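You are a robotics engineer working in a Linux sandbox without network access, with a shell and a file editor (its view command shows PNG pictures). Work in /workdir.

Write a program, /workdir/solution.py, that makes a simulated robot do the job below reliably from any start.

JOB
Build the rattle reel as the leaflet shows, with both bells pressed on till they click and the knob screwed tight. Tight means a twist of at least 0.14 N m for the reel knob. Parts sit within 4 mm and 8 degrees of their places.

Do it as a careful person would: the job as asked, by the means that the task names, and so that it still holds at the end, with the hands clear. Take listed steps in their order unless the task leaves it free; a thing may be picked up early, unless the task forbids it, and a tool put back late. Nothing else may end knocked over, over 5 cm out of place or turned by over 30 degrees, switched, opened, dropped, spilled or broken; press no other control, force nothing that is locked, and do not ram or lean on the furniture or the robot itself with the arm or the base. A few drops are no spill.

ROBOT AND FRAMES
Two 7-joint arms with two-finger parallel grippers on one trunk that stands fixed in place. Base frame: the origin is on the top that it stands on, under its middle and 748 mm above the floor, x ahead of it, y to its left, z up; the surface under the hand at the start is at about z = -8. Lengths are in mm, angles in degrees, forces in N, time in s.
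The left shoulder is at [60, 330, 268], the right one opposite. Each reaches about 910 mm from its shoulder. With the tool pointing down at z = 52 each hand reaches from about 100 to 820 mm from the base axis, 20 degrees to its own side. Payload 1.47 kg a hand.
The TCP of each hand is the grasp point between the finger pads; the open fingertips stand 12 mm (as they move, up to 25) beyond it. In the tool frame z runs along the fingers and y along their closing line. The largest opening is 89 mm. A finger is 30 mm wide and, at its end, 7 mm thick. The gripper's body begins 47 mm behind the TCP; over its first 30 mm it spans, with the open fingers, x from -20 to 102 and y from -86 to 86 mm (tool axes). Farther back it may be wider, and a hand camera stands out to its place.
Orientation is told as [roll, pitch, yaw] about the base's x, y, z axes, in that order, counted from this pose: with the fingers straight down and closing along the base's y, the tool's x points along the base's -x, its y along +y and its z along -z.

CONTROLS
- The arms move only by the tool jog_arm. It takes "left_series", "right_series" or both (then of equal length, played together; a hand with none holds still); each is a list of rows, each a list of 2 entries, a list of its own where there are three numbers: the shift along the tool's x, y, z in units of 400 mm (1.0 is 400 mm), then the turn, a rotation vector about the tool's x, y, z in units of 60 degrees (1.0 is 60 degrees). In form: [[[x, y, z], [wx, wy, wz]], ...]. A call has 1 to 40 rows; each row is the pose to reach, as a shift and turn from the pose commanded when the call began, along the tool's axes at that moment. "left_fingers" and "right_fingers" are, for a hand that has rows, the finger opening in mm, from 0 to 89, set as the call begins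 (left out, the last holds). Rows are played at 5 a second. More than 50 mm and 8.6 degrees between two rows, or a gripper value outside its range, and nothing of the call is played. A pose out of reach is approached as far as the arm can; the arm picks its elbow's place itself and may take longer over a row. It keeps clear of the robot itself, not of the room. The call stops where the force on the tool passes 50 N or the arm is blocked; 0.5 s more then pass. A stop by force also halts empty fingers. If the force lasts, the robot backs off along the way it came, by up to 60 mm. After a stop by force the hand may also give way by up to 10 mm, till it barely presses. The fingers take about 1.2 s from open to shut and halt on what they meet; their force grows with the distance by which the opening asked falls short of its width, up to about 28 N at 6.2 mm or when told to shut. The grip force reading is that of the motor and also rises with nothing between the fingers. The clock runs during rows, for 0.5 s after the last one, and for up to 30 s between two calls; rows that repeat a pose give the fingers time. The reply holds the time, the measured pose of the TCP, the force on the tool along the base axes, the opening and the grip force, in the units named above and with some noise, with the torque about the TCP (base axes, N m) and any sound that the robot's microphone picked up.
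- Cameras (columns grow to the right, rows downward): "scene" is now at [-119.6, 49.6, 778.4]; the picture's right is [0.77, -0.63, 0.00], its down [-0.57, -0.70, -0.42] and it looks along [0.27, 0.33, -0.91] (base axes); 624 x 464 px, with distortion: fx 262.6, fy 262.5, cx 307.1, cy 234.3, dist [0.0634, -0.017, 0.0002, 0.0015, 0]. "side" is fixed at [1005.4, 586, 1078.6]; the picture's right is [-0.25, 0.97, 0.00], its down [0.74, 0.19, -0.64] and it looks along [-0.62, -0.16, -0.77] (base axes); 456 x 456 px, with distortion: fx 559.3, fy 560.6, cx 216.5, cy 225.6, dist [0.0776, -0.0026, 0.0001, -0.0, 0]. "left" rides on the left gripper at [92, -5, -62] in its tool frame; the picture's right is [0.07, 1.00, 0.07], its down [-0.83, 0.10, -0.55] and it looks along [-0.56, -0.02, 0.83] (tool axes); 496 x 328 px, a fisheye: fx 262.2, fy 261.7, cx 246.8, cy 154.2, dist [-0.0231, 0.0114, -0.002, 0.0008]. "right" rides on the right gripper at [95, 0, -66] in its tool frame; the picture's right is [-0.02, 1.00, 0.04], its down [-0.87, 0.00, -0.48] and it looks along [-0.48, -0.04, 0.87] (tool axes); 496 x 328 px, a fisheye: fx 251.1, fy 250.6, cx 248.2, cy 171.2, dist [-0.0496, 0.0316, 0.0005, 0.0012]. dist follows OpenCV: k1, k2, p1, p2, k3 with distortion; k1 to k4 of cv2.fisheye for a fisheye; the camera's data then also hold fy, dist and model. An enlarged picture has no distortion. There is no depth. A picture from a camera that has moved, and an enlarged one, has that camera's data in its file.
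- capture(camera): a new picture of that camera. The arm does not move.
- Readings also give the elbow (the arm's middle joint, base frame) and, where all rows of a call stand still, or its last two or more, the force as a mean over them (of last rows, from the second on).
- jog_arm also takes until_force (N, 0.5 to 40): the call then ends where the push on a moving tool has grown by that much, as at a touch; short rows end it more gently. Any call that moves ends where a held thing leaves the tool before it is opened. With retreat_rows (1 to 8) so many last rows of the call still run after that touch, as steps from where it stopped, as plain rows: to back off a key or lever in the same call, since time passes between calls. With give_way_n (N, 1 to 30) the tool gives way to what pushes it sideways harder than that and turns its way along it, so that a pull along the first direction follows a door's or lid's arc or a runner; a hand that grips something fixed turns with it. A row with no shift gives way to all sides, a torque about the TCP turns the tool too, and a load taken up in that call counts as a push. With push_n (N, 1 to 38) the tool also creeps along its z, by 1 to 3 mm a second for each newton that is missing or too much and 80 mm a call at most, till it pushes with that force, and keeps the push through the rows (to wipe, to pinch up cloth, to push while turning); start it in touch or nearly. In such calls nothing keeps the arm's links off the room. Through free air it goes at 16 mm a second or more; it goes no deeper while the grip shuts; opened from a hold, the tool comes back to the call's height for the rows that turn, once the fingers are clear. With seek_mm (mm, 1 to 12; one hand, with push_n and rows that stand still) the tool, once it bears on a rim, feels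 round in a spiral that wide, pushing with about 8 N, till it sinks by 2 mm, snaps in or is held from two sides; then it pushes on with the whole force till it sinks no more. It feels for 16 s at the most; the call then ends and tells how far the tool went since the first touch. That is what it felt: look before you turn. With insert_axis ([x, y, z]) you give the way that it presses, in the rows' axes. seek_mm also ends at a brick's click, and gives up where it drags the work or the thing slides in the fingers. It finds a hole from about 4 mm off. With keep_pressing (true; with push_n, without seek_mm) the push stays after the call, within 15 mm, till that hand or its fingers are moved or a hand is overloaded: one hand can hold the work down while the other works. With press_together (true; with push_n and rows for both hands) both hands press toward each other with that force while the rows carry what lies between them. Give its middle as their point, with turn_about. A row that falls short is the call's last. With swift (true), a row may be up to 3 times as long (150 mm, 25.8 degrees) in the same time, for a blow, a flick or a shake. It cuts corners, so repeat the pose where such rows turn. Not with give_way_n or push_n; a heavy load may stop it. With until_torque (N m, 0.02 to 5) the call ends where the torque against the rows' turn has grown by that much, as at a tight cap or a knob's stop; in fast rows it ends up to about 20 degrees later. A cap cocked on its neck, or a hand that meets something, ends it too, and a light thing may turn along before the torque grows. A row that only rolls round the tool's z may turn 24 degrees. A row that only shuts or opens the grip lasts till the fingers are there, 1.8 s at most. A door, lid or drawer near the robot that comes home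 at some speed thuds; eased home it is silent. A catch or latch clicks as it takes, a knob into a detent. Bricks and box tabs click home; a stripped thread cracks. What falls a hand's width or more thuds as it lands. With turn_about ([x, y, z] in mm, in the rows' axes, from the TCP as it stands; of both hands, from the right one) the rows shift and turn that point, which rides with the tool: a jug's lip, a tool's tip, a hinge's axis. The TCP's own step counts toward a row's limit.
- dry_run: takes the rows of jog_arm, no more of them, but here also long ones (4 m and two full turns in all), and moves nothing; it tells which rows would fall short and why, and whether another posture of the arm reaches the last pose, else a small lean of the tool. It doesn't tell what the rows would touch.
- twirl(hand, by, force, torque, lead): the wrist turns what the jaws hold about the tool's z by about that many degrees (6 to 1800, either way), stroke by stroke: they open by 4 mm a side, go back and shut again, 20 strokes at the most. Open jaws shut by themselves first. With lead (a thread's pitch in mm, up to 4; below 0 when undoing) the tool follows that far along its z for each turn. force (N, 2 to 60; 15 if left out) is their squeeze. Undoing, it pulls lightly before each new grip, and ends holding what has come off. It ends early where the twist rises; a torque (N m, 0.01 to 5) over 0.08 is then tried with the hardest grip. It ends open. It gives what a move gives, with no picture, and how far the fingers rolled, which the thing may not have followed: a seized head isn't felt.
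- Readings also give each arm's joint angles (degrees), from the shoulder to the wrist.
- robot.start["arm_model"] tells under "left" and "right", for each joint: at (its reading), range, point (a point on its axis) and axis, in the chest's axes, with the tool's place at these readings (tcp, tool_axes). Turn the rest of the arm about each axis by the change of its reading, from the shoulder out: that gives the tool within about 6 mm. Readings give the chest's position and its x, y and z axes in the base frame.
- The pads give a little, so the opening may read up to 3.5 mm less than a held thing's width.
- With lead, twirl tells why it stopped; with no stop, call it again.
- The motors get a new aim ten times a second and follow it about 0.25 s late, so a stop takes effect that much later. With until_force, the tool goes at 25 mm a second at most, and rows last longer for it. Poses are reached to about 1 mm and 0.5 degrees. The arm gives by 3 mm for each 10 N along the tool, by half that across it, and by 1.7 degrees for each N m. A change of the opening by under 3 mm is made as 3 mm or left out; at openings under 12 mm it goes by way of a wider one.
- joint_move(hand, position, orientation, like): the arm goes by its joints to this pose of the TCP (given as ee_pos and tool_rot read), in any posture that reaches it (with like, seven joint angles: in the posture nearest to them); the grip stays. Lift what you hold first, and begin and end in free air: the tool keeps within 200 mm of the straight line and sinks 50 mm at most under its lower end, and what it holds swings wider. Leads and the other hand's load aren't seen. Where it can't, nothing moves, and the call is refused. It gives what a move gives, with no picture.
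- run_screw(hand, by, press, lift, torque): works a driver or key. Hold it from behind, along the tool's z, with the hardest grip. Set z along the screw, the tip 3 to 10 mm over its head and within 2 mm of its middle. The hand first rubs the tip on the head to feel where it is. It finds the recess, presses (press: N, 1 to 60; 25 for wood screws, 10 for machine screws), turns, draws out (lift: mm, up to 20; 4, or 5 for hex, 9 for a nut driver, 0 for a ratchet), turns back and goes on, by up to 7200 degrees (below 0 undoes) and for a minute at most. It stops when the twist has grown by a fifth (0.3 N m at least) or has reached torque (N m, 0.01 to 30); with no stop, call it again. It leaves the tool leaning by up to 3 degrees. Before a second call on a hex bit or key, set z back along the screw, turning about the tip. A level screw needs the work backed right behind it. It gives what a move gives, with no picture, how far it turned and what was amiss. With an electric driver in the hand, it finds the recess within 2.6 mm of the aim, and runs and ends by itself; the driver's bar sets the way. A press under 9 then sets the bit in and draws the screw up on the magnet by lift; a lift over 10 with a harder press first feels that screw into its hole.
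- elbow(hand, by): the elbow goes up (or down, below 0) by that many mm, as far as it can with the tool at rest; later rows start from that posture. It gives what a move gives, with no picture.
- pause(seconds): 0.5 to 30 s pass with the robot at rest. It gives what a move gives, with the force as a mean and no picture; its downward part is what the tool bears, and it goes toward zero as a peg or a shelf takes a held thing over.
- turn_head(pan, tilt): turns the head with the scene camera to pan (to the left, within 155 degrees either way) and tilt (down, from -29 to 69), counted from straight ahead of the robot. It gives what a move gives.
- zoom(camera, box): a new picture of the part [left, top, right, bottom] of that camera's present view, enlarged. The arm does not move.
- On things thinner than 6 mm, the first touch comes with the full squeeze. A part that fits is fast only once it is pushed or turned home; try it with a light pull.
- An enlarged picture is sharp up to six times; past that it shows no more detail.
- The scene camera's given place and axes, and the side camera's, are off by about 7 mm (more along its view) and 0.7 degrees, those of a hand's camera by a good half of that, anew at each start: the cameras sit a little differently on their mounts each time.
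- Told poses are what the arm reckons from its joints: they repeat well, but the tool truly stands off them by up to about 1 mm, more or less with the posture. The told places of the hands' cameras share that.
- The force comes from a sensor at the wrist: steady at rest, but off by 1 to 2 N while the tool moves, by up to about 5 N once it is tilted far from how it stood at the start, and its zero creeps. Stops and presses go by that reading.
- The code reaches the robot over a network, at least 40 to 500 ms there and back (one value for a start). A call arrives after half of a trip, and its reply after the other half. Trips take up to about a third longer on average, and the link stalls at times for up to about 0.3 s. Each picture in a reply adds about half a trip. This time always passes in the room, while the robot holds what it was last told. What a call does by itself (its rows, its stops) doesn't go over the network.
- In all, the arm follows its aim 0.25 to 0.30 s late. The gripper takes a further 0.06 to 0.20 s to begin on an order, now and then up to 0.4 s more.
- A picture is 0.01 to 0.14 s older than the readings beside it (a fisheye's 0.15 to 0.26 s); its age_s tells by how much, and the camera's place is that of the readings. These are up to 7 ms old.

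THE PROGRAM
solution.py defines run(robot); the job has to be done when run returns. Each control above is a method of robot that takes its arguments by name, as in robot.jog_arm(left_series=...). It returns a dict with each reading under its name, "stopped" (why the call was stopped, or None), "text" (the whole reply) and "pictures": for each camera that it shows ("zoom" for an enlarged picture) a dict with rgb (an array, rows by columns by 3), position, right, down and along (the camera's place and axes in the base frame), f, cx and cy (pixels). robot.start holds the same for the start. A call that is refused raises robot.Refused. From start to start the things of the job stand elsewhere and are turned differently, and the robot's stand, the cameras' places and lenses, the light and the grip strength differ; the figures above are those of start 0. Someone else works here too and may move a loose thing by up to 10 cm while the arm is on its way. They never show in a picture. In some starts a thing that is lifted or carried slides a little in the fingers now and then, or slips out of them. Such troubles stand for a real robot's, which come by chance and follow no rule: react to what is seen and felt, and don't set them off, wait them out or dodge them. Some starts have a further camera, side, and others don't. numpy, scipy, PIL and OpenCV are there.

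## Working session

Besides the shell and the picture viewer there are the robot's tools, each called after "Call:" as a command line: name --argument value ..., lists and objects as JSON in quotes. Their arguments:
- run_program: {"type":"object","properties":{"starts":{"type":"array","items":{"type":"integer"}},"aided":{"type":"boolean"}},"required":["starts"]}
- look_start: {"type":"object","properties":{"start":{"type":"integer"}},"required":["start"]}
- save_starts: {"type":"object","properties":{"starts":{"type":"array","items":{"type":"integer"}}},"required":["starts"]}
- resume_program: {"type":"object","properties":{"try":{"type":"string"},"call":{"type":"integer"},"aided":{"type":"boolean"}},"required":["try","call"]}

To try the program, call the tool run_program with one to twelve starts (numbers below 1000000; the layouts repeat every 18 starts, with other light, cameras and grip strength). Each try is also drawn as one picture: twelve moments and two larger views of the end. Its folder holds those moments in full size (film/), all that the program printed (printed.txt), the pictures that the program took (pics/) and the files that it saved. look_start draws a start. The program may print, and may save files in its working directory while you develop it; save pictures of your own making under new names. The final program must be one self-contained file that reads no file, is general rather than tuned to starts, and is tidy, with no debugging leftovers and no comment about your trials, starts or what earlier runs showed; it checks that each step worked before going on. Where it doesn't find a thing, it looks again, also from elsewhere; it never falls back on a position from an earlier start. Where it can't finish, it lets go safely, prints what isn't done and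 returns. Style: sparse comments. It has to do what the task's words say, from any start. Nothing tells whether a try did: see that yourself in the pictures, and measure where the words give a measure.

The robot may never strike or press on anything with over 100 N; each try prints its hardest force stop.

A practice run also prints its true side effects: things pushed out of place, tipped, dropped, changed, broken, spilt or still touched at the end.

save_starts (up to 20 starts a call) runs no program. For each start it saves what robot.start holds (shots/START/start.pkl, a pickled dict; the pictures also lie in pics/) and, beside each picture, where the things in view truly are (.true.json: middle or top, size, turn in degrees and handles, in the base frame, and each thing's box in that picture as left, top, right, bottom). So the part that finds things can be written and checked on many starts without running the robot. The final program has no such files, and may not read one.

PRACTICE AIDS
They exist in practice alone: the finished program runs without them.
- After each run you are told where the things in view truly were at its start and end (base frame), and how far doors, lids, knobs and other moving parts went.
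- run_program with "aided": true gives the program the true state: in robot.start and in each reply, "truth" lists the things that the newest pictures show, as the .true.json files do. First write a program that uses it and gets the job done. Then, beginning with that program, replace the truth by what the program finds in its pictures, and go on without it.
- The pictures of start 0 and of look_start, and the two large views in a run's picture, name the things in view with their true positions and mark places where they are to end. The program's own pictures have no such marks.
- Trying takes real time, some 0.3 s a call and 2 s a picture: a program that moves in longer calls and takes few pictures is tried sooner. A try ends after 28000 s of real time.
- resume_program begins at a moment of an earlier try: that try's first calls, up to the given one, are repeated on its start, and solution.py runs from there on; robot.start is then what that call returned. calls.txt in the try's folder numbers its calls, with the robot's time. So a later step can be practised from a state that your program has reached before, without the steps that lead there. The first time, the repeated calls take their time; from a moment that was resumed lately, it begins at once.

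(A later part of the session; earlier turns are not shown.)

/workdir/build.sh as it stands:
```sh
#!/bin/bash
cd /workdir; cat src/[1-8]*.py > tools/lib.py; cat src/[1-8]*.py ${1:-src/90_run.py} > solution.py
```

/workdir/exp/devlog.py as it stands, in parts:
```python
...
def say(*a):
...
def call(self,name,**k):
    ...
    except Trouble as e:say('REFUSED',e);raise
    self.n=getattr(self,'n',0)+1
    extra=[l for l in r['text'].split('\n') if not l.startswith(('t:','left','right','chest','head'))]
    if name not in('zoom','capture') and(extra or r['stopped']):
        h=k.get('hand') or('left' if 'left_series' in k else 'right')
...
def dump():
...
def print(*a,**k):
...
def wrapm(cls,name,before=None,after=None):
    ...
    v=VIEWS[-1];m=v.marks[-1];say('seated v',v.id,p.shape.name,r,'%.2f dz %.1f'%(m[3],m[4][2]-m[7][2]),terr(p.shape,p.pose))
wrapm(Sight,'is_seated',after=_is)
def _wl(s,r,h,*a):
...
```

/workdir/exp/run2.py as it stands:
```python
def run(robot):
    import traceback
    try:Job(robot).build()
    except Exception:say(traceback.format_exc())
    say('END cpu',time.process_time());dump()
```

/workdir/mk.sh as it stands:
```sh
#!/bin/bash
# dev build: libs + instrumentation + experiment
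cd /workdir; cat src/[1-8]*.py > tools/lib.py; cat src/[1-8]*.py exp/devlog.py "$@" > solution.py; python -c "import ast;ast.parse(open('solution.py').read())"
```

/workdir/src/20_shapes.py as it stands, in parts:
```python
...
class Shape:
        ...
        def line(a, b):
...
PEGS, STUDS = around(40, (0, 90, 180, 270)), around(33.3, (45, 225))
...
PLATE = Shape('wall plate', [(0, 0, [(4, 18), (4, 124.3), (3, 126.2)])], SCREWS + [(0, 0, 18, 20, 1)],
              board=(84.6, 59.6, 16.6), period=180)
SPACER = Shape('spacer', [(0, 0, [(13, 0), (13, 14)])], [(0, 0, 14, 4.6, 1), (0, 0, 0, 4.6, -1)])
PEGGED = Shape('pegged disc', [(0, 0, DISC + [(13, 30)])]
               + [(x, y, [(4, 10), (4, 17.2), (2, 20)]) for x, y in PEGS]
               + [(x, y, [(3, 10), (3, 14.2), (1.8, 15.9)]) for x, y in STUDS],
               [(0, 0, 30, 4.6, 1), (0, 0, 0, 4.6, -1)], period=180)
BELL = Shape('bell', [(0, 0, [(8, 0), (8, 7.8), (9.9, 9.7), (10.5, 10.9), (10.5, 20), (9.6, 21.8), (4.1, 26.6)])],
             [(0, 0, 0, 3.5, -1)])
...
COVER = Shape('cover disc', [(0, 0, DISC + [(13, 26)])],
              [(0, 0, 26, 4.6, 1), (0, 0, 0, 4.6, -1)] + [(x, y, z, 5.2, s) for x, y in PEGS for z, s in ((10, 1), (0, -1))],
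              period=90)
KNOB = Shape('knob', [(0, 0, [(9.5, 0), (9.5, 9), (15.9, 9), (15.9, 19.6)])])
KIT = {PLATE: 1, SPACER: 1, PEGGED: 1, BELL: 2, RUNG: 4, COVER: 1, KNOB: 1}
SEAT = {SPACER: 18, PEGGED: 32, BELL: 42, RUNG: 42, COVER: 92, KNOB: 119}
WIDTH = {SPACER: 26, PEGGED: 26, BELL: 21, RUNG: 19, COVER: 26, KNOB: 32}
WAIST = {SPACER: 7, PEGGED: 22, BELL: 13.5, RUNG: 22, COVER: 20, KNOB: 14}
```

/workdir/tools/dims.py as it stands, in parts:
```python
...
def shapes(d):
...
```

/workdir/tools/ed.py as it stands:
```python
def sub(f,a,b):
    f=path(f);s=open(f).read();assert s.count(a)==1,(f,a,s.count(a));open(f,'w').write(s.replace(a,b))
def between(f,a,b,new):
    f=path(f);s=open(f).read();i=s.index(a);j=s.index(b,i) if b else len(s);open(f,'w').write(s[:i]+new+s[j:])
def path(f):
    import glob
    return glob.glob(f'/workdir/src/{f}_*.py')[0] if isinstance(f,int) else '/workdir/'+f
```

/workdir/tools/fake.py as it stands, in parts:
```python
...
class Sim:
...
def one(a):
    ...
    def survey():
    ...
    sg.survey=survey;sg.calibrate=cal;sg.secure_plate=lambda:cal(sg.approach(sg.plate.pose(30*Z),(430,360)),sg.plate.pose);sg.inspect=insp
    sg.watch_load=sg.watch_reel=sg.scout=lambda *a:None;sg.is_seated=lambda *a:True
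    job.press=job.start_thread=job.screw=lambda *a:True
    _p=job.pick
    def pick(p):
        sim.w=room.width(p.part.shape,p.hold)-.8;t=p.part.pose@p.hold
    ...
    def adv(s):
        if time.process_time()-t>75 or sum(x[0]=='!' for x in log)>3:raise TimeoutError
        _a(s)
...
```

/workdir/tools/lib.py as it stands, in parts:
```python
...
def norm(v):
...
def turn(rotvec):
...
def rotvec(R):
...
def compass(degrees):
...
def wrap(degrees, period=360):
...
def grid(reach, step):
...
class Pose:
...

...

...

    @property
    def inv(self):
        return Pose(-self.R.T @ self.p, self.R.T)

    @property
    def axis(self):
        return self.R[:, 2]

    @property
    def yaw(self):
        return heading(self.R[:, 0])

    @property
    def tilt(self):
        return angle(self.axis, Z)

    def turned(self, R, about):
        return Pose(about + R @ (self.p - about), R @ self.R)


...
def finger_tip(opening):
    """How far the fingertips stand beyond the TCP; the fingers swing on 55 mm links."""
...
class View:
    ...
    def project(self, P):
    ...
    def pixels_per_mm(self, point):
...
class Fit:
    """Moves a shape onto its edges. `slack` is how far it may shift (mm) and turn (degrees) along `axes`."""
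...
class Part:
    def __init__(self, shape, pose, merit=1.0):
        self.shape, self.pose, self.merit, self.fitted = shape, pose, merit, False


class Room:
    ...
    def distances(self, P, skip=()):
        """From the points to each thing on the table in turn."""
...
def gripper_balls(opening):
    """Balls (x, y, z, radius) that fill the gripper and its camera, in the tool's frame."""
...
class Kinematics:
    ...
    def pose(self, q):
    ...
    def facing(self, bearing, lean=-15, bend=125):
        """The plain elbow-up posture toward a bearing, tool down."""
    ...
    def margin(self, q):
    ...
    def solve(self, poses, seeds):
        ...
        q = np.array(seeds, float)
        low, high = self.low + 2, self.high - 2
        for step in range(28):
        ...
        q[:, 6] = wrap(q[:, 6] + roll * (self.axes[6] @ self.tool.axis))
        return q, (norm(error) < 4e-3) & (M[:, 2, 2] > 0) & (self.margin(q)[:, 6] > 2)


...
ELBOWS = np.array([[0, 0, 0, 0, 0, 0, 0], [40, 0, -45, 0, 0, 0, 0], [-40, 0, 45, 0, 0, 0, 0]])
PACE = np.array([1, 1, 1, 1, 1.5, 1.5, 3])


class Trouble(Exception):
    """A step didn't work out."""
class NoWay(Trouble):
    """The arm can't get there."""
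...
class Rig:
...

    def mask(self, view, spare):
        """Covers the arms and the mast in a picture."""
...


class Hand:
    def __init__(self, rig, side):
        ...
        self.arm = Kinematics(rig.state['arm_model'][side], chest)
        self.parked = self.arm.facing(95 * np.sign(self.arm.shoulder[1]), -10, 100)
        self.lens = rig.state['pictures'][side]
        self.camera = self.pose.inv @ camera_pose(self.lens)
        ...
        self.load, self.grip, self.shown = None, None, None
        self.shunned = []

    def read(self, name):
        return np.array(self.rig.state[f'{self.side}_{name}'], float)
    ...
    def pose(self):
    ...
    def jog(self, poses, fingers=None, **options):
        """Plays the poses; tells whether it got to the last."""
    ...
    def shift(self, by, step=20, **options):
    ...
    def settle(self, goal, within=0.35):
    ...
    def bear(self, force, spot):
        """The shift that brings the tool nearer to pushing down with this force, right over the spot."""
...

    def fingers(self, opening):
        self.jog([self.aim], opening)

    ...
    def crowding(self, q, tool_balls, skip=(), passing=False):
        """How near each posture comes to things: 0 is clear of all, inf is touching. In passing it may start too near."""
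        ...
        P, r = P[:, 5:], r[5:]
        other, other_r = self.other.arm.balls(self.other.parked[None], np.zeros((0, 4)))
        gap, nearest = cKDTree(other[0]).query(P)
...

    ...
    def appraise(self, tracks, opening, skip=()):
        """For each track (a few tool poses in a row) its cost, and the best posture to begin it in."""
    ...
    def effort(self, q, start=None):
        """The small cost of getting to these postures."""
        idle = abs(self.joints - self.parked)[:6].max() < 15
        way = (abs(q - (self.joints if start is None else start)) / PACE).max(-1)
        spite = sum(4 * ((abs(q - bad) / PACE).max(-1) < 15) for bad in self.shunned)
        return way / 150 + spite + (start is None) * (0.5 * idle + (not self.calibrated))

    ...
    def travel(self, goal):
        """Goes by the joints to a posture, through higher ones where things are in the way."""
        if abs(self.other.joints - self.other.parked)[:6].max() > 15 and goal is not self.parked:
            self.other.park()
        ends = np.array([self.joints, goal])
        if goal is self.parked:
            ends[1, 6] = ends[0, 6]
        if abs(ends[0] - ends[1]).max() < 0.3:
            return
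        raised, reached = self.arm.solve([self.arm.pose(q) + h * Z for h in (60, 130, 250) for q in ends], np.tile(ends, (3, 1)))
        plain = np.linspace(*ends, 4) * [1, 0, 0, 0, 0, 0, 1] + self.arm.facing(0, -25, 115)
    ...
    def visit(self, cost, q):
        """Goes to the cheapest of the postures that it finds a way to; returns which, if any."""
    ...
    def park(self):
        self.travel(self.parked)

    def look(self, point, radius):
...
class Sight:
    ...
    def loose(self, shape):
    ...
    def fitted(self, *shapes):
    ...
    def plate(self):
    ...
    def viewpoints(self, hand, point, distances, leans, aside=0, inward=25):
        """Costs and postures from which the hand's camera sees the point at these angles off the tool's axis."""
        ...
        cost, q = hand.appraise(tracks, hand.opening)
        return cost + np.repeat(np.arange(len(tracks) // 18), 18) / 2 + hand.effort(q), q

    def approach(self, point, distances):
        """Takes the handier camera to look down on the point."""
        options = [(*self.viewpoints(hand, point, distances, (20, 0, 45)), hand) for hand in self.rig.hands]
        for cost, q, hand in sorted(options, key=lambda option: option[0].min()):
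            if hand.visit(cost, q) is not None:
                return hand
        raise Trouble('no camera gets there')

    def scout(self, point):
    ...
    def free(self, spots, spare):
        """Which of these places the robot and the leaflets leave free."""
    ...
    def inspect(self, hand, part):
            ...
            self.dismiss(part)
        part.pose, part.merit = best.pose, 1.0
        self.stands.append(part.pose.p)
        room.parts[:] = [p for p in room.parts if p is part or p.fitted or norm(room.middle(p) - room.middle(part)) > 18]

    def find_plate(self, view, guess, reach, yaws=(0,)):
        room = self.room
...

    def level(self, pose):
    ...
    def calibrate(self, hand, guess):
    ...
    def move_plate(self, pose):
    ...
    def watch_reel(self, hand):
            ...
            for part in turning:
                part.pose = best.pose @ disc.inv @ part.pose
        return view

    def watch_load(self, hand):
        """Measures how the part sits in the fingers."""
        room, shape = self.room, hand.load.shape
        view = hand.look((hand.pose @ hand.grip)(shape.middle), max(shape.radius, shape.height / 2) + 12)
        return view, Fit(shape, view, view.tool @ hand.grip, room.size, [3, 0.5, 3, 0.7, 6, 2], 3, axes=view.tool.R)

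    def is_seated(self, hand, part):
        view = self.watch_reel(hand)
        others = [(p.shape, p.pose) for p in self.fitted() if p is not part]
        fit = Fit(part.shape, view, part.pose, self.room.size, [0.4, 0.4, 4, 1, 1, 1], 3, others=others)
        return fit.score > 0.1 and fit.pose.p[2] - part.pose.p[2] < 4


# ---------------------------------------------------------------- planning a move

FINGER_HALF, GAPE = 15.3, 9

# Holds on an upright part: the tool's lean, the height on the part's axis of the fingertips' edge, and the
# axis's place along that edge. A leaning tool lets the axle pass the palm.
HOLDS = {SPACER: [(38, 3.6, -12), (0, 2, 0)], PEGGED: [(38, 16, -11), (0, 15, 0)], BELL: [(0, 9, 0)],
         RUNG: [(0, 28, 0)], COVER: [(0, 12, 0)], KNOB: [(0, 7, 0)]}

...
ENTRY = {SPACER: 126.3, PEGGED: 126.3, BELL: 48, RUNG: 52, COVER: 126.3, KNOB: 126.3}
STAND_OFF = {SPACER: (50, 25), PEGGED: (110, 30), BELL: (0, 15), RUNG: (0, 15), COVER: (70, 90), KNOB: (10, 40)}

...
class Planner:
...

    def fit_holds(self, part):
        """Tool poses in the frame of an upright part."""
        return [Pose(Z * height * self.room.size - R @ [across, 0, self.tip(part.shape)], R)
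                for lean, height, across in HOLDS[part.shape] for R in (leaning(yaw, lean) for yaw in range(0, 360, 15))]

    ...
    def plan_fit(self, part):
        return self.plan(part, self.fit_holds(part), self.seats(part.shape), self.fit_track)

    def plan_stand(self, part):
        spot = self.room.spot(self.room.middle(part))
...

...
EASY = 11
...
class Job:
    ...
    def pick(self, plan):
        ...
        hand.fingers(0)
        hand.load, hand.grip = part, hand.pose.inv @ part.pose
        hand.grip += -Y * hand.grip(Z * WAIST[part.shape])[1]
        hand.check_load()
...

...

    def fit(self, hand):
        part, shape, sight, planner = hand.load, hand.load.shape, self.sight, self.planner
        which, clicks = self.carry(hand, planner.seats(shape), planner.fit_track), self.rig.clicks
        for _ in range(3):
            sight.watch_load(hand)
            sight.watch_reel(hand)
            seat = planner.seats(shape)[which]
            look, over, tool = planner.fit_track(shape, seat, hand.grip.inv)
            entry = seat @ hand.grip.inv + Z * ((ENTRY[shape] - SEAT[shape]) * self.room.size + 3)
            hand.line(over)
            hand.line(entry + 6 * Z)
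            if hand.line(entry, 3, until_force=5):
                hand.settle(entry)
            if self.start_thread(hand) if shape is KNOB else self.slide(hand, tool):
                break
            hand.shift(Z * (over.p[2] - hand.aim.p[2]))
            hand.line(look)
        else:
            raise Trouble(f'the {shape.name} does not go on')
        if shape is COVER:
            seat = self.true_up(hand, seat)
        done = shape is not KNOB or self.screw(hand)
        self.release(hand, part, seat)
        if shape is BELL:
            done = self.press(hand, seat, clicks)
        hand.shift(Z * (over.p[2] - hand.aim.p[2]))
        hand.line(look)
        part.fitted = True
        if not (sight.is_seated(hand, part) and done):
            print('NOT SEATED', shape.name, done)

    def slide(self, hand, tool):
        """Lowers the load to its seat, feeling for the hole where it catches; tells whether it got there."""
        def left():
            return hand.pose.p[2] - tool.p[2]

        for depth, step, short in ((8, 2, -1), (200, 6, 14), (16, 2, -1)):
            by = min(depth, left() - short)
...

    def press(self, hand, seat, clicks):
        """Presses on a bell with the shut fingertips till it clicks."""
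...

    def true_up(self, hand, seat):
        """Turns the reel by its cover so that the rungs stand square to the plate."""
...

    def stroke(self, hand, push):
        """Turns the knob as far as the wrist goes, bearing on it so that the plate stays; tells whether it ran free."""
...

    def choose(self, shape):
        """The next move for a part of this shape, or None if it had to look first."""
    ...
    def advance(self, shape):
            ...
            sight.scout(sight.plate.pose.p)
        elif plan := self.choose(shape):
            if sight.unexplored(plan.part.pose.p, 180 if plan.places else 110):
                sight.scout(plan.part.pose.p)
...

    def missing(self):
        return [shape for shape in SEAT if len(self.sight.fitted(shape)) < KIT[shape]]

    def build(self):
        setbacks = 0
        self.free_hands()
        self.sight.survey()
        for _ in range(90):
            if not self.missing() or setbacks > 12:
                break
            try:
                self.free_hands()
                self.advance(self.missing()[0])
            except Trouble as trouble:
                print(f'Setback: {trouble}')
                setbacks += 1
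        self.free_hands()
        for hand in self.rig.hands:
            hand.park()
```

View /tmp/a.png

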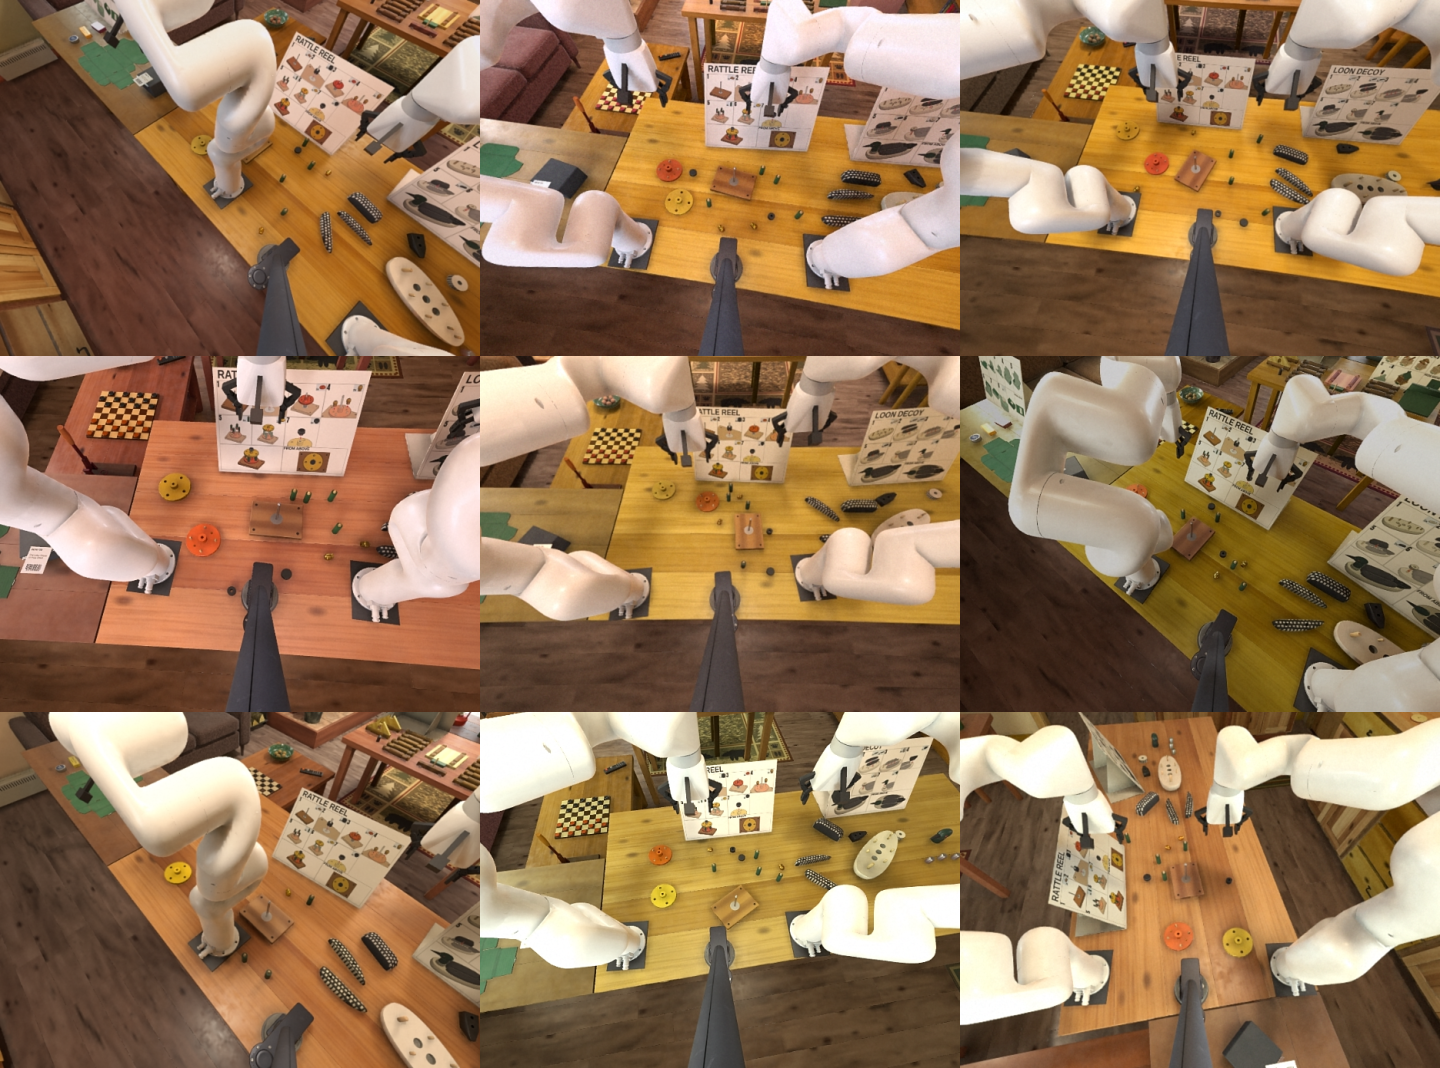

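```bash
cd /workdir && python - <<'E'
import sys;sys.path.insert(0,'tools')
from ed import *
sub(60,"PACE = np.array([1, 1, 1, 1, 1.5, 1.5, 3])\n","PARKED = np.array([-140.0, 12, 55, 55, -8, 130, 0])\nPACE = np.array([1, 1, 1, 1, 1.5, 1.5, 3])\n")
sub(60,"        self.parked = self.arm.facing(95 * np.sign(self.arm.shoulder[1]), -10, 100)\n","")
sub(60,"self.other.parked[None]","PARKED[None]")
sub(60,"""        idle = abs(self.joints - self.parked)[:6].max() < 15
""","")
sub(60,"0.5 * idle","0.5 * self.parked")
sub(60,"""        if abs(self.other.joints - self.other.parked)[:6].max() > 15 and goal is not self.parked:
            self.other.park()
        ends = np.array([self.joints, goal])
        if goal is self.parked:
            ends[1, 6] = ends[0, 6]
""","""        ends = np.array([self.joints, goal])
        if goal is PARKED:
            ends[1, 6] = ends[0, 6]
        else:
            self.other.park()
""")
sub(60,"""        self.travel(self.parked)
""","""        if not self.parked:
            self.travel(PARKED)
""")
sub(60,"""    @property
    def push(self):
        return self.read('wrist_force')[2]
""","""    @property
    def parked(self):
        return abs(self.joints - PARKED)[:6].max() < 15

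    @property
    def force(self):
        return self.read('wrist_force') - self.idle[0]

    @property
    def push(self):
        return self.force[2]

    @property
    def twist(self):
        return (self.read('torque') - self.idle[1])[2]

    def tare(self):
        self.idle = self.read('wrist_force'), self.read('torque')
""")
sub(60,"        self.shunned = []\n","        self.shunned = []\n        self.tare()\n")
sub(60,"""    def fingers(self, opening):
""","""    def roll_room(self, way):
        \"\"\"How far the wrist can roll clockwise (1) or back (-1).\"\"\"
        steps, sign = np.arange(0, 360, 10), way * np.sign(self.arm.axes[6] @ self.arm.tool.axis)
        q = self.joints + np.outer(sign * steps, np.eye(7)[6])
        cost = self.crowding(q, gripper_balls(self.opening), [p for p in self.room.parts if p.fitted], passing=True)
        return steps[max(0, np.argmin(np.isfinite(cost) & (sign * q[:, 6] < self.arm.high[6] - 15)) - 1)]

    def fingers(self, opening):
""")
sub(45,"""        self.shape, self.pose, self.merit, self.fitted = shape, pose, merit, False
""","""        self.shape, self.pose, self.merit = shape, pose, merit
        self.fitted, self.fast = False, shape not in (BELL, KNOB)
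""")
# sight
sub(70,"""        part.pose, part.merit = best.pose, 1.0
""","""        part.pose, part.merit = best.pose, 1.0
        if shape is PEGGED:
            self.place_studs(view, part)
""")
sub(70,"""    def find_plate(self""","""    def place_studs(self, view, disc):
        \"\"\"Gives the pegged disc's pose a quarter turn if the studs show there.\"\"\"
        def evidence(pose):
            fit = Fit(PEGGED, view, pose, self.room.size, [0.2] * 6, 1, others=[(p.shape, p.pose) for p in self.fitted(PLATE)])
            return (fit.support[cKDTree(STUDS).query(fit.points[:, :2])[0] < 4] - 0.2).sum()

        disc.pose = max(disc.pose, disc.pose @ Pose(R=turn(90 * Z)), key=evidence)

    def find_plate(self""")
sub(70,"""                part.pose = best.pose @ disc.inv @ part.pose
""","""                part.pose = best.pose @ disc.inv @ part.pose
            if len(turning) == 1:
                self.place_studs(view, *turning)
""")
between(70,"    def watch_load","    def is_seated","""    def watch_load(self, hand):
        \"\"\"Measures the part in the fingers, and takes note if it has slid since the last look.\"\"\"
        size, shape = self.room.size, hand.load.shape
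        view = hand.look((hand.pose @ hand.grip)(shape.middle), max(shape.radius, shape.height / 2) + 14)
        before, axes = view.tool @ (hand.shown or hand.grip), view.tool.R
        pads = view.tool(Z * (finger_tip(hand.opening) - 8))
        tries = [before] + [before + axes @ shift for shift in (3 * Z, 6 * Z, -3 * Z, 4 * X, -4 * X)]
        tries += [before.turned(turn(axes[:, 1] * lean), pads) for lean in (-16, -8, 8, 16)]
        tries += [before @ Pose(R=turn(Z * yaw)) for yaw in range(-28, 29, 4) if shape.period]
        fits = [Fit(shape, view, pose, size, [3, 0.5, 3, 0.7, 4, 2], 2, axes=axes) for pose in tries]
        best = max(fits, key=lambda fit: fit.score + 0.04 * (fit is fits[0]))
        moved = norm(view.project(best.pose(best.points * size)) - view.project(before(best.points * size)))
        if best.score > 0.45:
            if np.percentile(moved, 90) / view.pixels_per_mm(pads) > (1.2 if hand.shown else 2.5):
                hand.grip, hand.shown = view.tool.inv @ best.pose @ before.inv @ view.tool @ hand.grip, None
            hand.shown = hand.shown or view.tool.inv @ best.pose

""")
# job
sub(80,"hand.load, hand.grip = part, hand.pose.inv @ part.pose\n","hand.load, hand.grip, hand.shown = part, hand.pose.inv @ part.pose, None\n")
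between(80,"    def fit(self, hand):","    def slide(self","""    def fit(self, hand):
        part, shape, sight, planner = hand.load, hand.load.shape, self.sight, self.planner
        self.carry(hand, planner.seats(shape), planner.fit_track)
        clicks = self.rig.clicks
        for _ in range(3):
            if shape is KNOB:
                self.unwind(hand)
            sight.watch_load(hand)
            sight.watch_reel(hand)
            held = hand.pose @ hand.grip
            seat = min(planner.seats(shape), key=lambda s: norm((s.p - held.p)[:2]) + abs(wrap(s.yaw - held.yaw)))
            look, over, tool = planner.fit_track(shape, seat, hand.grip.inv)
            entry = seat @ hand.grip.inv + Z * ((ENTRY[shape] - SEAT[shape]) * self.room.size + 3)
            hand.line(over)
            hand.line(entry + 6 * Z)
            hand.tare()
            if hand.line(entry, 3, until_force=5):
                hand.settle(entry)
            if self.start_thread(hand) if shape is KNOB else self.slide(hand, tool):
                break
            self.withdraw(hand, over, look)
        else:
            raise Trouble(f'the {shape.name} does not go on')
        if shape is COVER:
            seat = self.true_up(hand, seat)
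        if shape is KNOB:
            seat += Z * (hand.pose.p[2] - tool.p[2])
        self.release(hand, part, seat)
        part.fitted, part.fast = True, part.fast or shape is BELL and self.rig.clicks > clicks
        self.withdraw(hand, over, look)
        sight.check_seat(hand, part)

    def withdraw(self, hand, over, look):
        hand.shift(Z * (over.p[2] - hand.aim.p[2]))
        hand.line(Pose(look.p, hand.aim.R) if norm(rotvec(look.R @ hand.aim.R.T)) > 50 else look)

""")
between(80,"    def press(self","    def true_up","""    def fasten(self, part):
        \"\"\"Presses a bell home, or screws the knob tight.\"\"\"
        planner, shape = self.planner, part.shape
        holds = planner.fit_holds(part)
        tracks = [planner.fit_track(shape, part.pose, hold) for hold in holds]
        hand, which = self.rig.send(lambda h: h.appraise(tracks, WIDTH[shape] + GAPE if shape is KNOB else 0, [part]))
        if not hand.calibrated:
            return self.sight.calibrate(hand, self.sight.level(self.sight.plate.pose))
        self.clear[hand] = hand.pose.p[2]
        self.sight.check_seat(hand, part)
        look, over, tool = planner.fit_track(shape, Pose(part.pose.p, turn(Z * part.pose.yaw)), holds[which])
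        hand.line(over, fingers=WIDTH[shape] + GAPE if shape is KNOB else 0)
        done = self.screw(hand, part, tool) if shape is KNOB else self.press(hand, part)
        self.withdraw(hand, over, look)
        self.sight.check_seat(hand, part)
        if not done:
            raise Trouble(f'the {shape.name} is not fast yet')
        part.fast = True

    def press(self, hand, bell):
        \"\"\"Presses with the shut fingertips; tells whether it clicked.\"\"\"
        top, clicks = Pose(bell.pose(Z * (BELL.height * self.room.size + finger_tip(0))), hand.aim.R), self.rig.clicks
        hand.line(top + 8 * Z)
        hand.settle(top + 8 * Z, 0.6)
        hand.tare()
        hand.shift(-11 * Z, 2, until_force=4)
        while self.rig.clicks == clicks and hand.push < 41 and hand.pose.p[2] > top.p[2] - 8:
            if not hand.shift(hand.bear(45, top.p)):
                break
        for _ in range(int(hand.push / 6)):
            hand.shift(hand.bear(0, top.p))
        return self.rig.clicks > clicks

""")
between(80,"    def stroke(self","    def choose(self","""    def unwind(self, hand):
        self.roll(hand, -hand.roll_room(-1), 20)

    def follow(self, hand, push):
        \"\"\"The shift that gives way sideways while it bears on the knob, so that the plate stays put.\"\"\"
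        return hand.bear(push, hand.pose.p + hand.force / 8)

    def stroke(self, hand, push):
        \"\"\"Turns the knob as far as the wrist goes; tells whether it ran free.\"\"\"
        for _ in range(2):
            hand.shift(self.follow(hand, push))
        room = hand.roll_room(1)
        return all(self.roll(hand, room / 4, 9, self.follow(hand, push), until_torque=0.12) for _ in range(4))

    def start_thread(self, hand):
        \"\"\"Sets the knob on the axle and turns it; a light pull tells whether the thread has caught.\"\"\"
        if hand.shift(-9 * Z, 1.5, until_force=4) and hand.push < 2:
            return False
        if not self.stroke(hand, 5):
            self.unwind(hand)
            return False
        for _ in range(4):
            hand.shift(self.follow(hand, -3))
            if hand.push < -1.5:
                return True
        return False

    def screw(self, hand, knob, tool):
        \"\"\"Turns the knob stroke by stroke; tells whether it came tight.\"\"\"
        hand.grip = tool.inv @ knob.pose
        if not hand.line(tool, 5, until_force=5):
            return False
        hand.settle(tool, 0.6)
        for _ in range(20):
            self.unwind(hand)
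            hand.tare()
            hand.fingers(0)
            if abs(hand.opening + 0.8 - WIDTH[KNOB] * self.room.size) > 3:
                break
            for _ in range(0 if self.stroke(hand, 8) else 14):
                if hand.twist < TIGHT:
                    self.roll(hand, 3, 2, self.follow(hand, 9))
            tight = hand.twist >= TIGHT
            hand.shift(self.follow(hand, 0))
            knob.pose += Z * ((hand.pose @ hand.grip).p[2] - knob.pose.p[2])
            hand.fingers(WIDTH[KNOB] + GAPE)
            if tight:
                return True
        return False

""")
sub(80,"""        elif plan := self.choose(shape):
""","""        elif slack := [part for part in sight.fitted() if not part.fast]:
            self.fasten(slack[0])
        elif plan := self.choose(shape):
""")
between(80,"    def missing(self):",None,"""    def missing(self):
        return [shape for shape in SEAT if sum(part.fast for part in self.sight.fitted(shape)) < KIT[shape]]

    def build(self):
        setbacks = 0
        for step in range(120):
            if not self.missing() or setbacks > 20:
                break
            try:
                self.free_hands()
                self.advance(self.missing()[0]) if step else self.sight.survey()
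            except Trouble as trouble:
                print(f'Setback: {trouble}')
                setbacks += 1

    def finish(self):
        with contextlib.suppress(Trouble):
            self.free_hands()
        for hand in self.rig.hands:
            with contextlib.suppress(Trouble):
                hand.park()
        undone = ', '.join(shape.name for shape in self.missing())
        print(f'Not done: {undone}' if undone else 'The reel is built: both bells clicked and the knob is tight.')


""")
sub(70,"""        options = [(*self.viewpoints(hand, point, distances, (20, 0, 45)), hand) for hand in self.rig.hands]
        for cost, q, hand in sorted(options, key=lambda option: option[0].min()):
            if hand.visit(cost, q) is not None:
                return hand
        raise Trouble('no camera gets there')
""","""        return self.rig.send(lambda hand: self.viewpoints(hand, point, distances, (20, 0, 45)))[0]
""")
sub(70,"18) / 2 + hand.effort(q), q","18) / 2, q")
sub(70,"if hand.visit(cost, q) is not None:\n                view","if hand.visit(cost + hand.effort(q), q) is not None:\n                view")
sub(60,"""    def mask(self, view""","""    def send(self, options):
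        \"\"\"Takes the handier arm to the best of its options (costs and postures); returns the hand and which it was.\"\"\"
        offers = [(cost + hand.effort(q), q, hand) for hand in self.hands for cost, q in [options(hand)]]
        for cost, q, hand in sorted(offers, key=lambda offer: offer[0].min()):
            if (which := hand.visit(cost, q)) is not None:
                return hand, which
        raise NoWay('neither hand gets there')

    def mask(self, view""")
between(70,"    def is_seated",None,"""    def check_seat(self, hand, part):
        view = self.watch_reel(hand)
        others = [(p.shape, p.pose) for p in self.fitted() if p is not part]
        fit = Fit(part.shape, view, part.pose, self.room.size, [0.4, 0.4, 4, 1, 1, 1], 3, others=others)
        return fit.score > 0.1 and fit.pose.p[2] - part.pose.p[2] < 4


""")
open('src/90_run.py','w').write('''def run(robot):
    job = Job(robot)
    try:
        job.build()
    finally:
        job.finish()
''')
open('exp/run2.py','w').write('''def run(robot):
    import traceback
    job=Job(robot)
    try:job.build();job.finish()
    except Exception:say(traceback.format_exc());print('CRASH')
    say('END cpu',time.process_time(),'calls',job.rig.n);dump()
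''')
sub('exp/devlog.py',"wrapm(Sight,'is_seated'","wrapm(Sight,'check_seat'")
sub('exp/devlog.py',"    self.n=getattr(self,'n',0)+1\n","    self.n=getattr(self,'n',0)+1\n    if self.n>1500:raise RuntimeError('too many calls')\n")
sub('tools/fake.py',"sg.is_seated=","sg.check_seat=")
E
./mk.sh exp/run2.py; python tools/fake.py '[11,0,9,2]'
```

```text
11 0 24s FAIL call6 spL38:5 peL38:4 be~L-42:16 beL0:7 calr6 be~L-36:20 beR0:8 ruR0:2 ruR0:4 ru~L-25:14 ruR0:5 ru~R-25:12 ruR0:4 coL0:6 kn~L-25:9 knR0:3 f.unwind(hand)
    ~~~~~~~~~~~^^^^^^
  File "/workdir/tools/lib.py", line 1592, in unwind
    self.roll(hand, -hand.roll_room(-1), 20)
    ~~~~~~~~~^^^^^^^^^^^^^^^^^^^^^^^^^^^^^^^
  File "/workdir/tools/lib.py", line 1588, in roll
    return hand.jog([hand.aim.turned(turn(-Z * degrees * k / rows), axis) + shift * min(1, k / min(rows, 3))
                     ~~~~~~~~~~~~~~~~~~~~~~~~~~~~~~~~~~~~~~~~~~~~~~~~~~~~~~~~~~~~~~~~~~~~~~~~~~~~~~~~~~~~~~~
                     - Z * PITCH * max(0, degrees) * k / rows / 360 for k in [*range(1, rows + 1), rows]], **options)
                     ^~~~~~~~~~~~~~~~~~~~~~~~~~~~~~~~~~~~~~~~~~~~~~
TypeError: unsupported operand type(s) for -: 'Pose' and 'float'

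9 0 18s FAIL call6 spL38:5 peL38:4 be~L-42:10 beL0:4 be~L-42:17 beL0:5 ruL0:2 ruL0:3 ruL0:3 ruL0:6 coL0:9 knL0:2 f.unwind(hand)
    ~~~~~~~~~~~^^^^^^
  File "/workdir/tools/lib.py", line 1592, in unwind
    self.roll(hand, -hand.roll_room(-1), 20)
    ~~~~~~~~~^^^^^^^^^^^^^^^^^^^^^^^^^^^^^^^
  File "/workdir/tools/lib.py", line 1588, in roll
    return hand.jog([hand.aim.turned(turn(-Z * degrees * k / rows), axis) + shift * min(1, k / min(rows, 3))
                     ~~~~~~~~~~~~~~~~~~~~~~~~~~~~~~~~~~~~~~~~~~~~~~~~~~~~~~~~~~~~~~~~~~~~~~~~~~~~~~~~~~~~~~~
                     - Z * PITCH * max(0, degrees) * k / rows / 360 for k in [*range(1, rows + 1), rows]], **options)
                     ^~~~~~~~~~~~~~~~~~~~~~~~~~~~~~~~~~~~~~~~~~~~~~
TypeError: unsupported operand type(s) for -: 'Pose' and 'float'

2 0 21s FAIL call6 spL38:4 peL38:3 be~L-30:12 beL0:4 be~L-36:13 beL0:4 ruL0:2 ruL0:2 ruL0:3 ruL0:3 calr6 coR0:2 knR0:2 f.unwind(hand)
    ~~~~~~~~~~~^^^^^^
  File "/workdir/tools/lib.py", line 1592, in unwind
    self.roll(hand, -hand.roll_room(-1), 20)
    ~~~~~~~~~^^^^^^^^^^^^^^^^^^^^^^^^^^^^^^^
  File "/workdir/tools/lib.py", line 1588, in roll
    return hand.jog([hand.aim.turned(turn(-Z * degrees * k / rows), axis) + shift * min(1, k / min(rows, 3))
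                     ~~~~~~~~~~~~~~~~~~~~~~~~~~~~~~~~~~~~~~~~~~~~~~~~~~~~~~~~~~~~~~~~~~~~~~~~~~~~~~~~~~~~~~~
                     - Z * PITCH * max(0, degrees) * k / rows / 360 for k in [*range(1, rows + 1), rows]], **options)
                     ^~~~~~~~~~~~~~~~~~~~~~~~~~~~~~~~~~~~~~~~~~~~~~
TypeError: unsupported operand type(s) for -: 'Pose' and 'float'

0 0 83s FAIL call6 spL38:4 peL38:3 be~L-30:14 beL0:4 calr5 be~R-25:15 be~R-25:14 be~R-25:14 be~R-25:14 be~R-25:14 be~R-25:14 be~R-25:14 TIMEOUT
```

```bash
cd /workdir && python - <<'E'
import sys;sys.path.insert(0,'tools')
from ed import *
between(80,"    def roll(self","    def unwind","""    def roll(self, hand, degrees, step, shift=0, **options):
        \"\"\"Turns the tool clockwise about the knob's axis, following its thread.\"\"\"
        axis, rows = (hand.aim @ hand.grip).p, int(abs(degrees) / step) + 1
        sink = Z * PITCH * max(0, degrees) / 360
        return hand.jog([hand.aim.turned(turn(-Z * degrees * k / rows), axis) + (shift * min(1, k / min(rows, 3)) - sink * k / rows)
                         for k in [*range(1, rows + 1), rows]], **options)

""")
E
./mk.sh exp/run2.py; python - <<'E'
import sys;sys.path.insert(0,'/workdir/tools')
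from stuck import *
job=stuck(0);P=job.planner;b=job.sight.loose(BELL)[0]
print([(p.shape.name[:4],p.pose.p[:2].round(),p.fitted) for p in job.room.parts])
seats=P.seats(BELL);hold=P.fit_holds(b)[0];print(seats[0].p)
for s in seats[::2]:
    t=P.fit_track(BELL,s,hold);print(round(t[0].yaw),[[why(h,x,28) for x in (t[0],t[2])] for h in job.rig.hands])
E
```

```text
[('spac', array([259., 419.]), True), ('cove', array([ 89., 562.]), False), ('pegg', array([259., 419.]), True), ('knob', array([404., 266.]), False), ('rung', array([151.,  99.]), False), ('rung', array([248., 205.]), False), ('rung', array([385., 173.]), False), ('rung', array([453., 270.]), False), ('wall', array([259., 419.]), True), ('bell', array([232.,  87.]), False), ('bell', array([281., 443.]), True)]
[236.96 395.36  32.76]
-178 [[['0.6+2.2', 'IK', '0.4+0.5'], ['pegged disc@26:-5,wall plate@66:-0', 'pegged disc@26:-5,wall plate@66:-0', 'pegged disc@26:-5,wall plate@66:-0']], [['IK', 'IK', 'IK'], ['IK', 'IK', 'IK']]]
-148 [[['0.7+3.2', '0.9+0.6', '2.1+3.3'], ['self/other', 'self/other', 'self/other']], [['IK', 'IK', 'IK'], ['IK', 'IK', 'IK']]]
-118 [[['0.0+0.6', '0.0+0.5', '2.4+1.9'], ['self/other', 'self/other', 'IK']], [['IK', 'IK', 'IK'], ['IK', 'IK', 'IK']]]
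-88 [[['0.0+0.6', '0.0+0.5', '0.0+0.5'], ['pegged disc@89:-5,wall plate@129:-0', 'pegged disc@89:-5,wall plate@129:-0', 'pegged disc@89:-5,wall plate@129:-0']], [['IK', 'IK', 'IK'], ['IK', 'IK', 'IK']]]
-58 [[['0.0+0.6', '0.0+0.5', '0.0+0.5'], ['pegged disc@95:-3,wall plate@121:-8', 'pegged disc@95:-3,wall plate@121:-8', 'pegged disc@95:-3,wall plate@121:-8']], [['IK', 'IK', 'IK'], ['IK', 'IK', 'IK']]]
-28 [[['0.0+0.6', '0.0+0.5', '0.0+0.5'], ['pegged disc@105:-3,wall plate@123:-8', 'pegged disc@105:-3,wall plate@123:-8', 'pegged disc@105:-3,wall plate@123:-8']], [['IK', 'IK', 'IK'], ['IK', 'IK', 'IK']]]
2 [[['0.0+0.6', '0.0+0.5', '0.0+0.5'], ['pegged disc@109:-5,wall plate@137:-0', 'pegged disc@109:-5,wall plate@137:-0', 'pegged disc@109:-5,wall plate@137:-0']], [['IK', 'IK', 'IK'], ['IK', 'IK', 'IK']]]
32 [[['0.0+0.6', '0.0+0.5', '0.0+0.5'], ['self/other', 'self/other', 'self/other']], [['IK', 'IK', 'IK'], ['IK', 'IK', 'IK']]]
62 [[['0.0+0.6', '0.0+0.5', '0.0+0.5'], ['self/other', 'self/other', 'self/other']], [['IK', 'IK', 'IK'], ['IK', 'IK', 'IK']]]
92 [[['0.0+0.6', '0.0+0.5', '0.0+0.5'], ['pegged disc@46:-5,wall plate@74:-0', 'pegged disc@46:-5,wall plate@74:-0', 'pegged disc@46:-5,wall plate@74:-0']], [['IK', 'IK', 'IK'], ['IK', 'IK', 'IK']]]
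122 [[['0.0+0.6', '0.0+0.5', '0.0+0.5'], ['pegged disc@42:-3,wall plate@60:-8', 'pegged disc@42:-3,wall plate@60:-8', 'pegged disc@42:-3,wall plate@60:-8']], [['IK', 'IK', 'IK'], ['IK', 'IK', 'IK']]]
152 [[['0.0+0.6', '0.0+1.1', '0.0+0.5'], ['pegged disc@32:-3,wall plate@58:-8', 'pegged disc@32:-3,wall plate@58:-8', 'pegged disc@32:-3,wall plate@58:-8']], [['IK', 'IK', 'IK'], ['IK', 'IK', 'IK']]]
```

```bash
cd /workdir && python - <<'E'
import sys;sys.path.insert(0,'tools')
from ed import *
sub(50,"low, high = self.low + 2, self.high - 2","low, high = self.low + 4, self.high - 4")
sub(50,"(self.margin(q)[:, 6] > 2)","(self.margin(q)[:, 6] > 4)")
sub(20,"WIDTH = {SPACER","WIDTH = {PLATE: 8, SPACER")
sub(80,"KNOB: [(0, 7, 0)]}","KNOB: [(0, 7, 0)], PLATE: [(0, 96, 0), (20, 102, -4)]}")
sub(80,"STAND_OFF = {SPACER","STAND_OFF = {PLATE: (30, 0), SPACER")
sub(80,"""    def fit_holds(self, part):
        \"\"\"Tool poses in the frame of an upright part.\"\"\"
        return [Pose(Z * height * self.room.size - R @ [across, 0, self.tip(part.shape)], R)
                for lean, height, across in HOLDS[part.shape] for""","""    def fit_holds(self, shape):
        \"\"\"Tool poses in the frame of an upright part.\"\"\"
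        return [Pose(Z * height * self.room.size - R @ [across, 0, self.tip(shape)], R)
                for lean, height, across in HOLDS[shape] for""")
sub(80,"self.plan(part, self.fit_holds(part), self.seats","self.plan(part, self.fit_holds(part.shape), self.seats")
sub(80,"""    def plan_stand(self, part):""","""    def awkwardness(self, shapes):
        \"\"\"The cost of the hardest free seat for these shapes.\"\"\"
        worst = 0
        for shape in shapes:
            seats = self.seats(shape)
            cost = [self.rate_places(hand, Part(shape, Pose()), seats, self.fit_holds(shape), self.fit_track)[0]
                    for hand in self.sight.rig.hands]
            worst = max(worst, np.min(cost, (0, 1)).reshape(-1, 360 // (shape.period or 15)).min(1).max())
        return worst

    def better_stand(self, shapes, now):
        \"\"\"A small shift of the plate over bare table that makes these seats easier, if there is one.\"\"\"
        room, sight = self.room, self.sight
        stands, options = sight.plate.pose, [(now - 2, None)]
        board = stands((grid(1, 0.2) + Z / 2) * PLATE.board * room.size)
        for shift in 42 * compass(np.arange(0, 360, 30)):
            if all(gap.min() > 10 for gap in room.distances(board + shift, sight.fitted())):
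                sight.move_plate(stands + shift)
                options.append((self.awkwardness(shapes), shift))
        sight.move_plate(stands)
        return min(options, key=lambda option: option[0])[1]

    def plan_stand(self, part):""")
between(80,"    def fasten(self","        self.withdraw(hand, over, look)\n        self.sight.check_seat","""    def reach_over(self, part, opening):
        \"\"\"Brings an empty hand over a fitted part; returns the hand and its track.\"\"\"
        planner, sight = self.planner, self.sight
        holds = planner.fit_holds(part.shape)
        tracks = [planner.fit_track(part.shape, part.pose, hold) for hold in holds]
        hand, which = self.rig.send(lambda h: h.appraise(tracks, opening, [part]))
        if not hand.calibrated:
            sight.calibrate(hand, sight.level(sight.plate.pose))
            return self.reach_over(part, opening)
        self.clear[hand] = hand.pose.p[2]
        sight.check_seat(hand, part)
        look, over, tool = planner.fit_track(part.shape, Pose(part.pose.p, turn(Z * part.pose.yaw)), holds[which])
        hand.line(over, fingers=opening)
        return hand, look, over, tool

    def make_room(self, shape):
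        \"\"\"Where the seats are hard to get at, lifts the plate a little by its axle and sets it down aside.\"\"\"
        sight, now = self.sight, self.planner.awkwardness([shape])
        if now < (np.inf if self.made_room else EASY / 2):
            return False
        shift = self.planner.better_stand(self.missing() if sight.fitted(PEGGED) else [shape], now)
        if shift is None:
            return False
        self.made_room = True
        hand, look, over, tool = self.reach_over(sight.plate, WIDTH[PLATE] + 2 * GAPE)
        if hand.line(tool, 6, until_force=5):
            hand.fingers(0)
            for by in (5 * Z, shift, -5 * Z):
                hand.shift(by, 4)
            sight.move_plate(sight.plate.pose + shift)
            hand.fingers(WIDTH[PLATE] + 2 * GAPE)
        self.withdraw(hand, over, look + shift)
        sight.watch_reel(hand)
        return True

    def fasten(self, part):
        \"\"\"Presses a bell home, or screws the knob tight.\"\"\"
        shape = part.shape
        hand, look, over, tool = self.reach_over(part, WIDTH[KNOB] + GAPE if shape is KNOB else 0)
        done = self.screw(hand, part, tool) if shape is KNOB else self.press(hand, part)
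""")
sub(80,"        elif plan := self.choose(shape):","        elif not self.make_room(shape) and (plan := self.choose(shape)):")
sub('tools/fake.py',"    _p=job.pick\n","""    _r=job.reach_over
    def ro(p,o):
        r=_r(p,o);log.append('+'+p.shape.name[:2]+r[0].side[0].upper());return r
    job.reach_over=ro
    _p=job.pick
""")
sub('tools/fake.py',"time.process_time()-t>75","time.process_time()-t>100")
E
./mk.sh exp/run2.py; python tools/fake.py '[11,0,9,2,16,4]'
```

```text
0 0 1s FAIL call6 workdir/tools/fake.py", line 63, in one
    try:job.build()
        ~~~~~~~~~^^
  File "/workdir/tools/lib.py", line 1746, in build
    self.advance(self.missing()[0]) if step else self.sight.survey()
    ~~~~~~~~~~~~^^^^^^^^^^^^^^^^^^^
  File "/workdir/tools/fake.py", line 60, in adv
    _a(s)
    ~~^^^
  File "/workdir/tools/lib.py", line 1717, in advance
    elif not self.make_room(shape) and (plan := self.choose(shape)):
             ~~~~~~~~~~~~~~^^^^^^^
  File "/workdir/tools/lib.py", line 1583, in make_room
    if now < (np.inf if self.made_room else EASY / 2):
                        ^^^^^^^^^^^^^^
AttributeError: 'Job' object has no attribute 'made_room'. Did you mean: 'make_room'?

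11 0 1s FAIL call6 workdir/tools/fake.py", line 63, in one
    try:job.build()
        ~~~~~~~~~^^
  File "/workdir/tools/lib.py", line 1746, in build
    self.advance(self.missing()[0]) if step else self.sight.survey()
    ~~~~~~~~~~~~^^^^^^^^^^^^^^^^^^^
  File "/workdir/tools/fake.py", line 60, in adv
    _a(s)
    ~~^^^
  File "/workdir/tools/lib.py", line 1717, in advance
    elif not self.make_room(shape) and (plan := self.choose(shape)):
             ~~~~~~~~~~~~~~^^^^^^^
  File "/workdir/tools/lib.py", line 1583, in make_room
    if now < (np.inf if self.made_room else EASY / 2):
                        ^^^^^^^^^^^^^^
AttributeError: 'Job' object has no attribute 'made_room'. Did you mean: 'make_room'?

9 0 1s FAIL call6 workdir/tools/fake.py", line 63, in one
    try:job.build()
        ~~~~~~~~~^^
  File "/workdir/tools/lib.py", line 1746, in build
    self.advance(self.missing()[0]) if step else self.sight.survey()
    ~~~~~~~~~~~~^^^^^^^^^^^^^^^^^^^
  File "/workdir/tools/fake.py", line 60, in adv
    _a(s)
    ~~^^^
  File "/workdir/tools/lib.py", line 1717, in advance
    elif not self.make_room(shape) and (plan := self.choose(shape)):
             ~~~~~~~~~~~~~~^^^^^^^
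  File "/workdir/tools/lib.py", line 1583, in make_room
    if now < (np.inf if self.made_room else EASY / 2):
                        ^^^^^^^^^^^^^^
AttributeError: 'Job' object has no attribute 'made_room'. Did you mean: 'make_room'?

2 0 1s FAIL call6 workdir/tools/fake.py", line 63, in one
    try:job.build()
        ~~~~~~~~~^^
  File "/workdir/tools/lib.py", line 1746, in build
    self.advance(self.missing()[0]) if step else self.sight.survey()
    ~~~~~~~~~~~~^^^^^^^^^^^^^^^^^^^
  File "/workdir/tools/fake.py", line 60, in adv
    _a(s)
    ~~^^^
  File "/workdir/tools/lib.py", line 1717, in advance
    elif not self.make_room(shape) and (plan := self.choose(shape)):
             ~~~~~~~~~~~~~~^^^^^^^
  File "/workdir/tools/lib.py", line 1583, in make_room
    if now < (np.inf if self.made_room else EASY / 2):
                        ^^^^^^^^^^^^^^
AttributeError: 'Job' object has no attribute 'made_room'. Did you mean: 'make_room'?

16 0 1s FAIL calr6 workdir/tools/fake.py", line 63, in one
    try:job.build()
        ~~~~~~~~~^^
  File "/workdir/tools/lib.py", line 1746, in build
    self.advance(self.missing()[0]) if step else self.sight.survey()
    ~~~~~~~~~~~~^^^^^^^^^^^^^^^^^^^
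  File "/workdir/tools/fake.py", line 60, in adv
    _a(s)
    ~~^^^
  File "/workdir/tools/lib.py", line 1717, in advance
    elif not self.make_room(shape) and (plan := self.choose(shape)):
             ~~~~~~~~~~~~~~^^^^^^^
  File "/workdir/tools/lib.py", line 1583, in make_room
    if now < (np.inf if self.made_room else EASY / 2):
                        ^^^^^^^^^^^^^^
AttributeError: 'Job' object has no attribute 'made_room'. Did you mean: 'make_room'?

4 0 1s FAIL calr6 workdir/tools/fake.py", line 63, in one
    try:job.build()
        ~~~~~~~~~^^
  File "/workdir/tools/lib.py", line 1746, in build
    self.advance(self.missing()[0]) if step else self.sight.survey()
    ~~~~~~~~~~~~^^^^^^^^^^^^^^^^^^^
  File "/workdir/tools/fake.py", line 60, in adv
    _a(s)
    ~~^^^
  File "/workdir/tools/lib.py", line 1717, in advance
    elif not self.make_room(shape) and (plan := self.choose(shape)):
             ~~~~~~~~~~~~~~^^^^^^^
  File "/workdir/tools/lib.py", line 1583, in make_room
    if now < (np.inf if self.made_room else EASY / 2):
                        ^^^^^^^^^^^^^^
AttributeError: 'Job' object has no attribute 'made_room'. Did you mean: 'make_room'?
```

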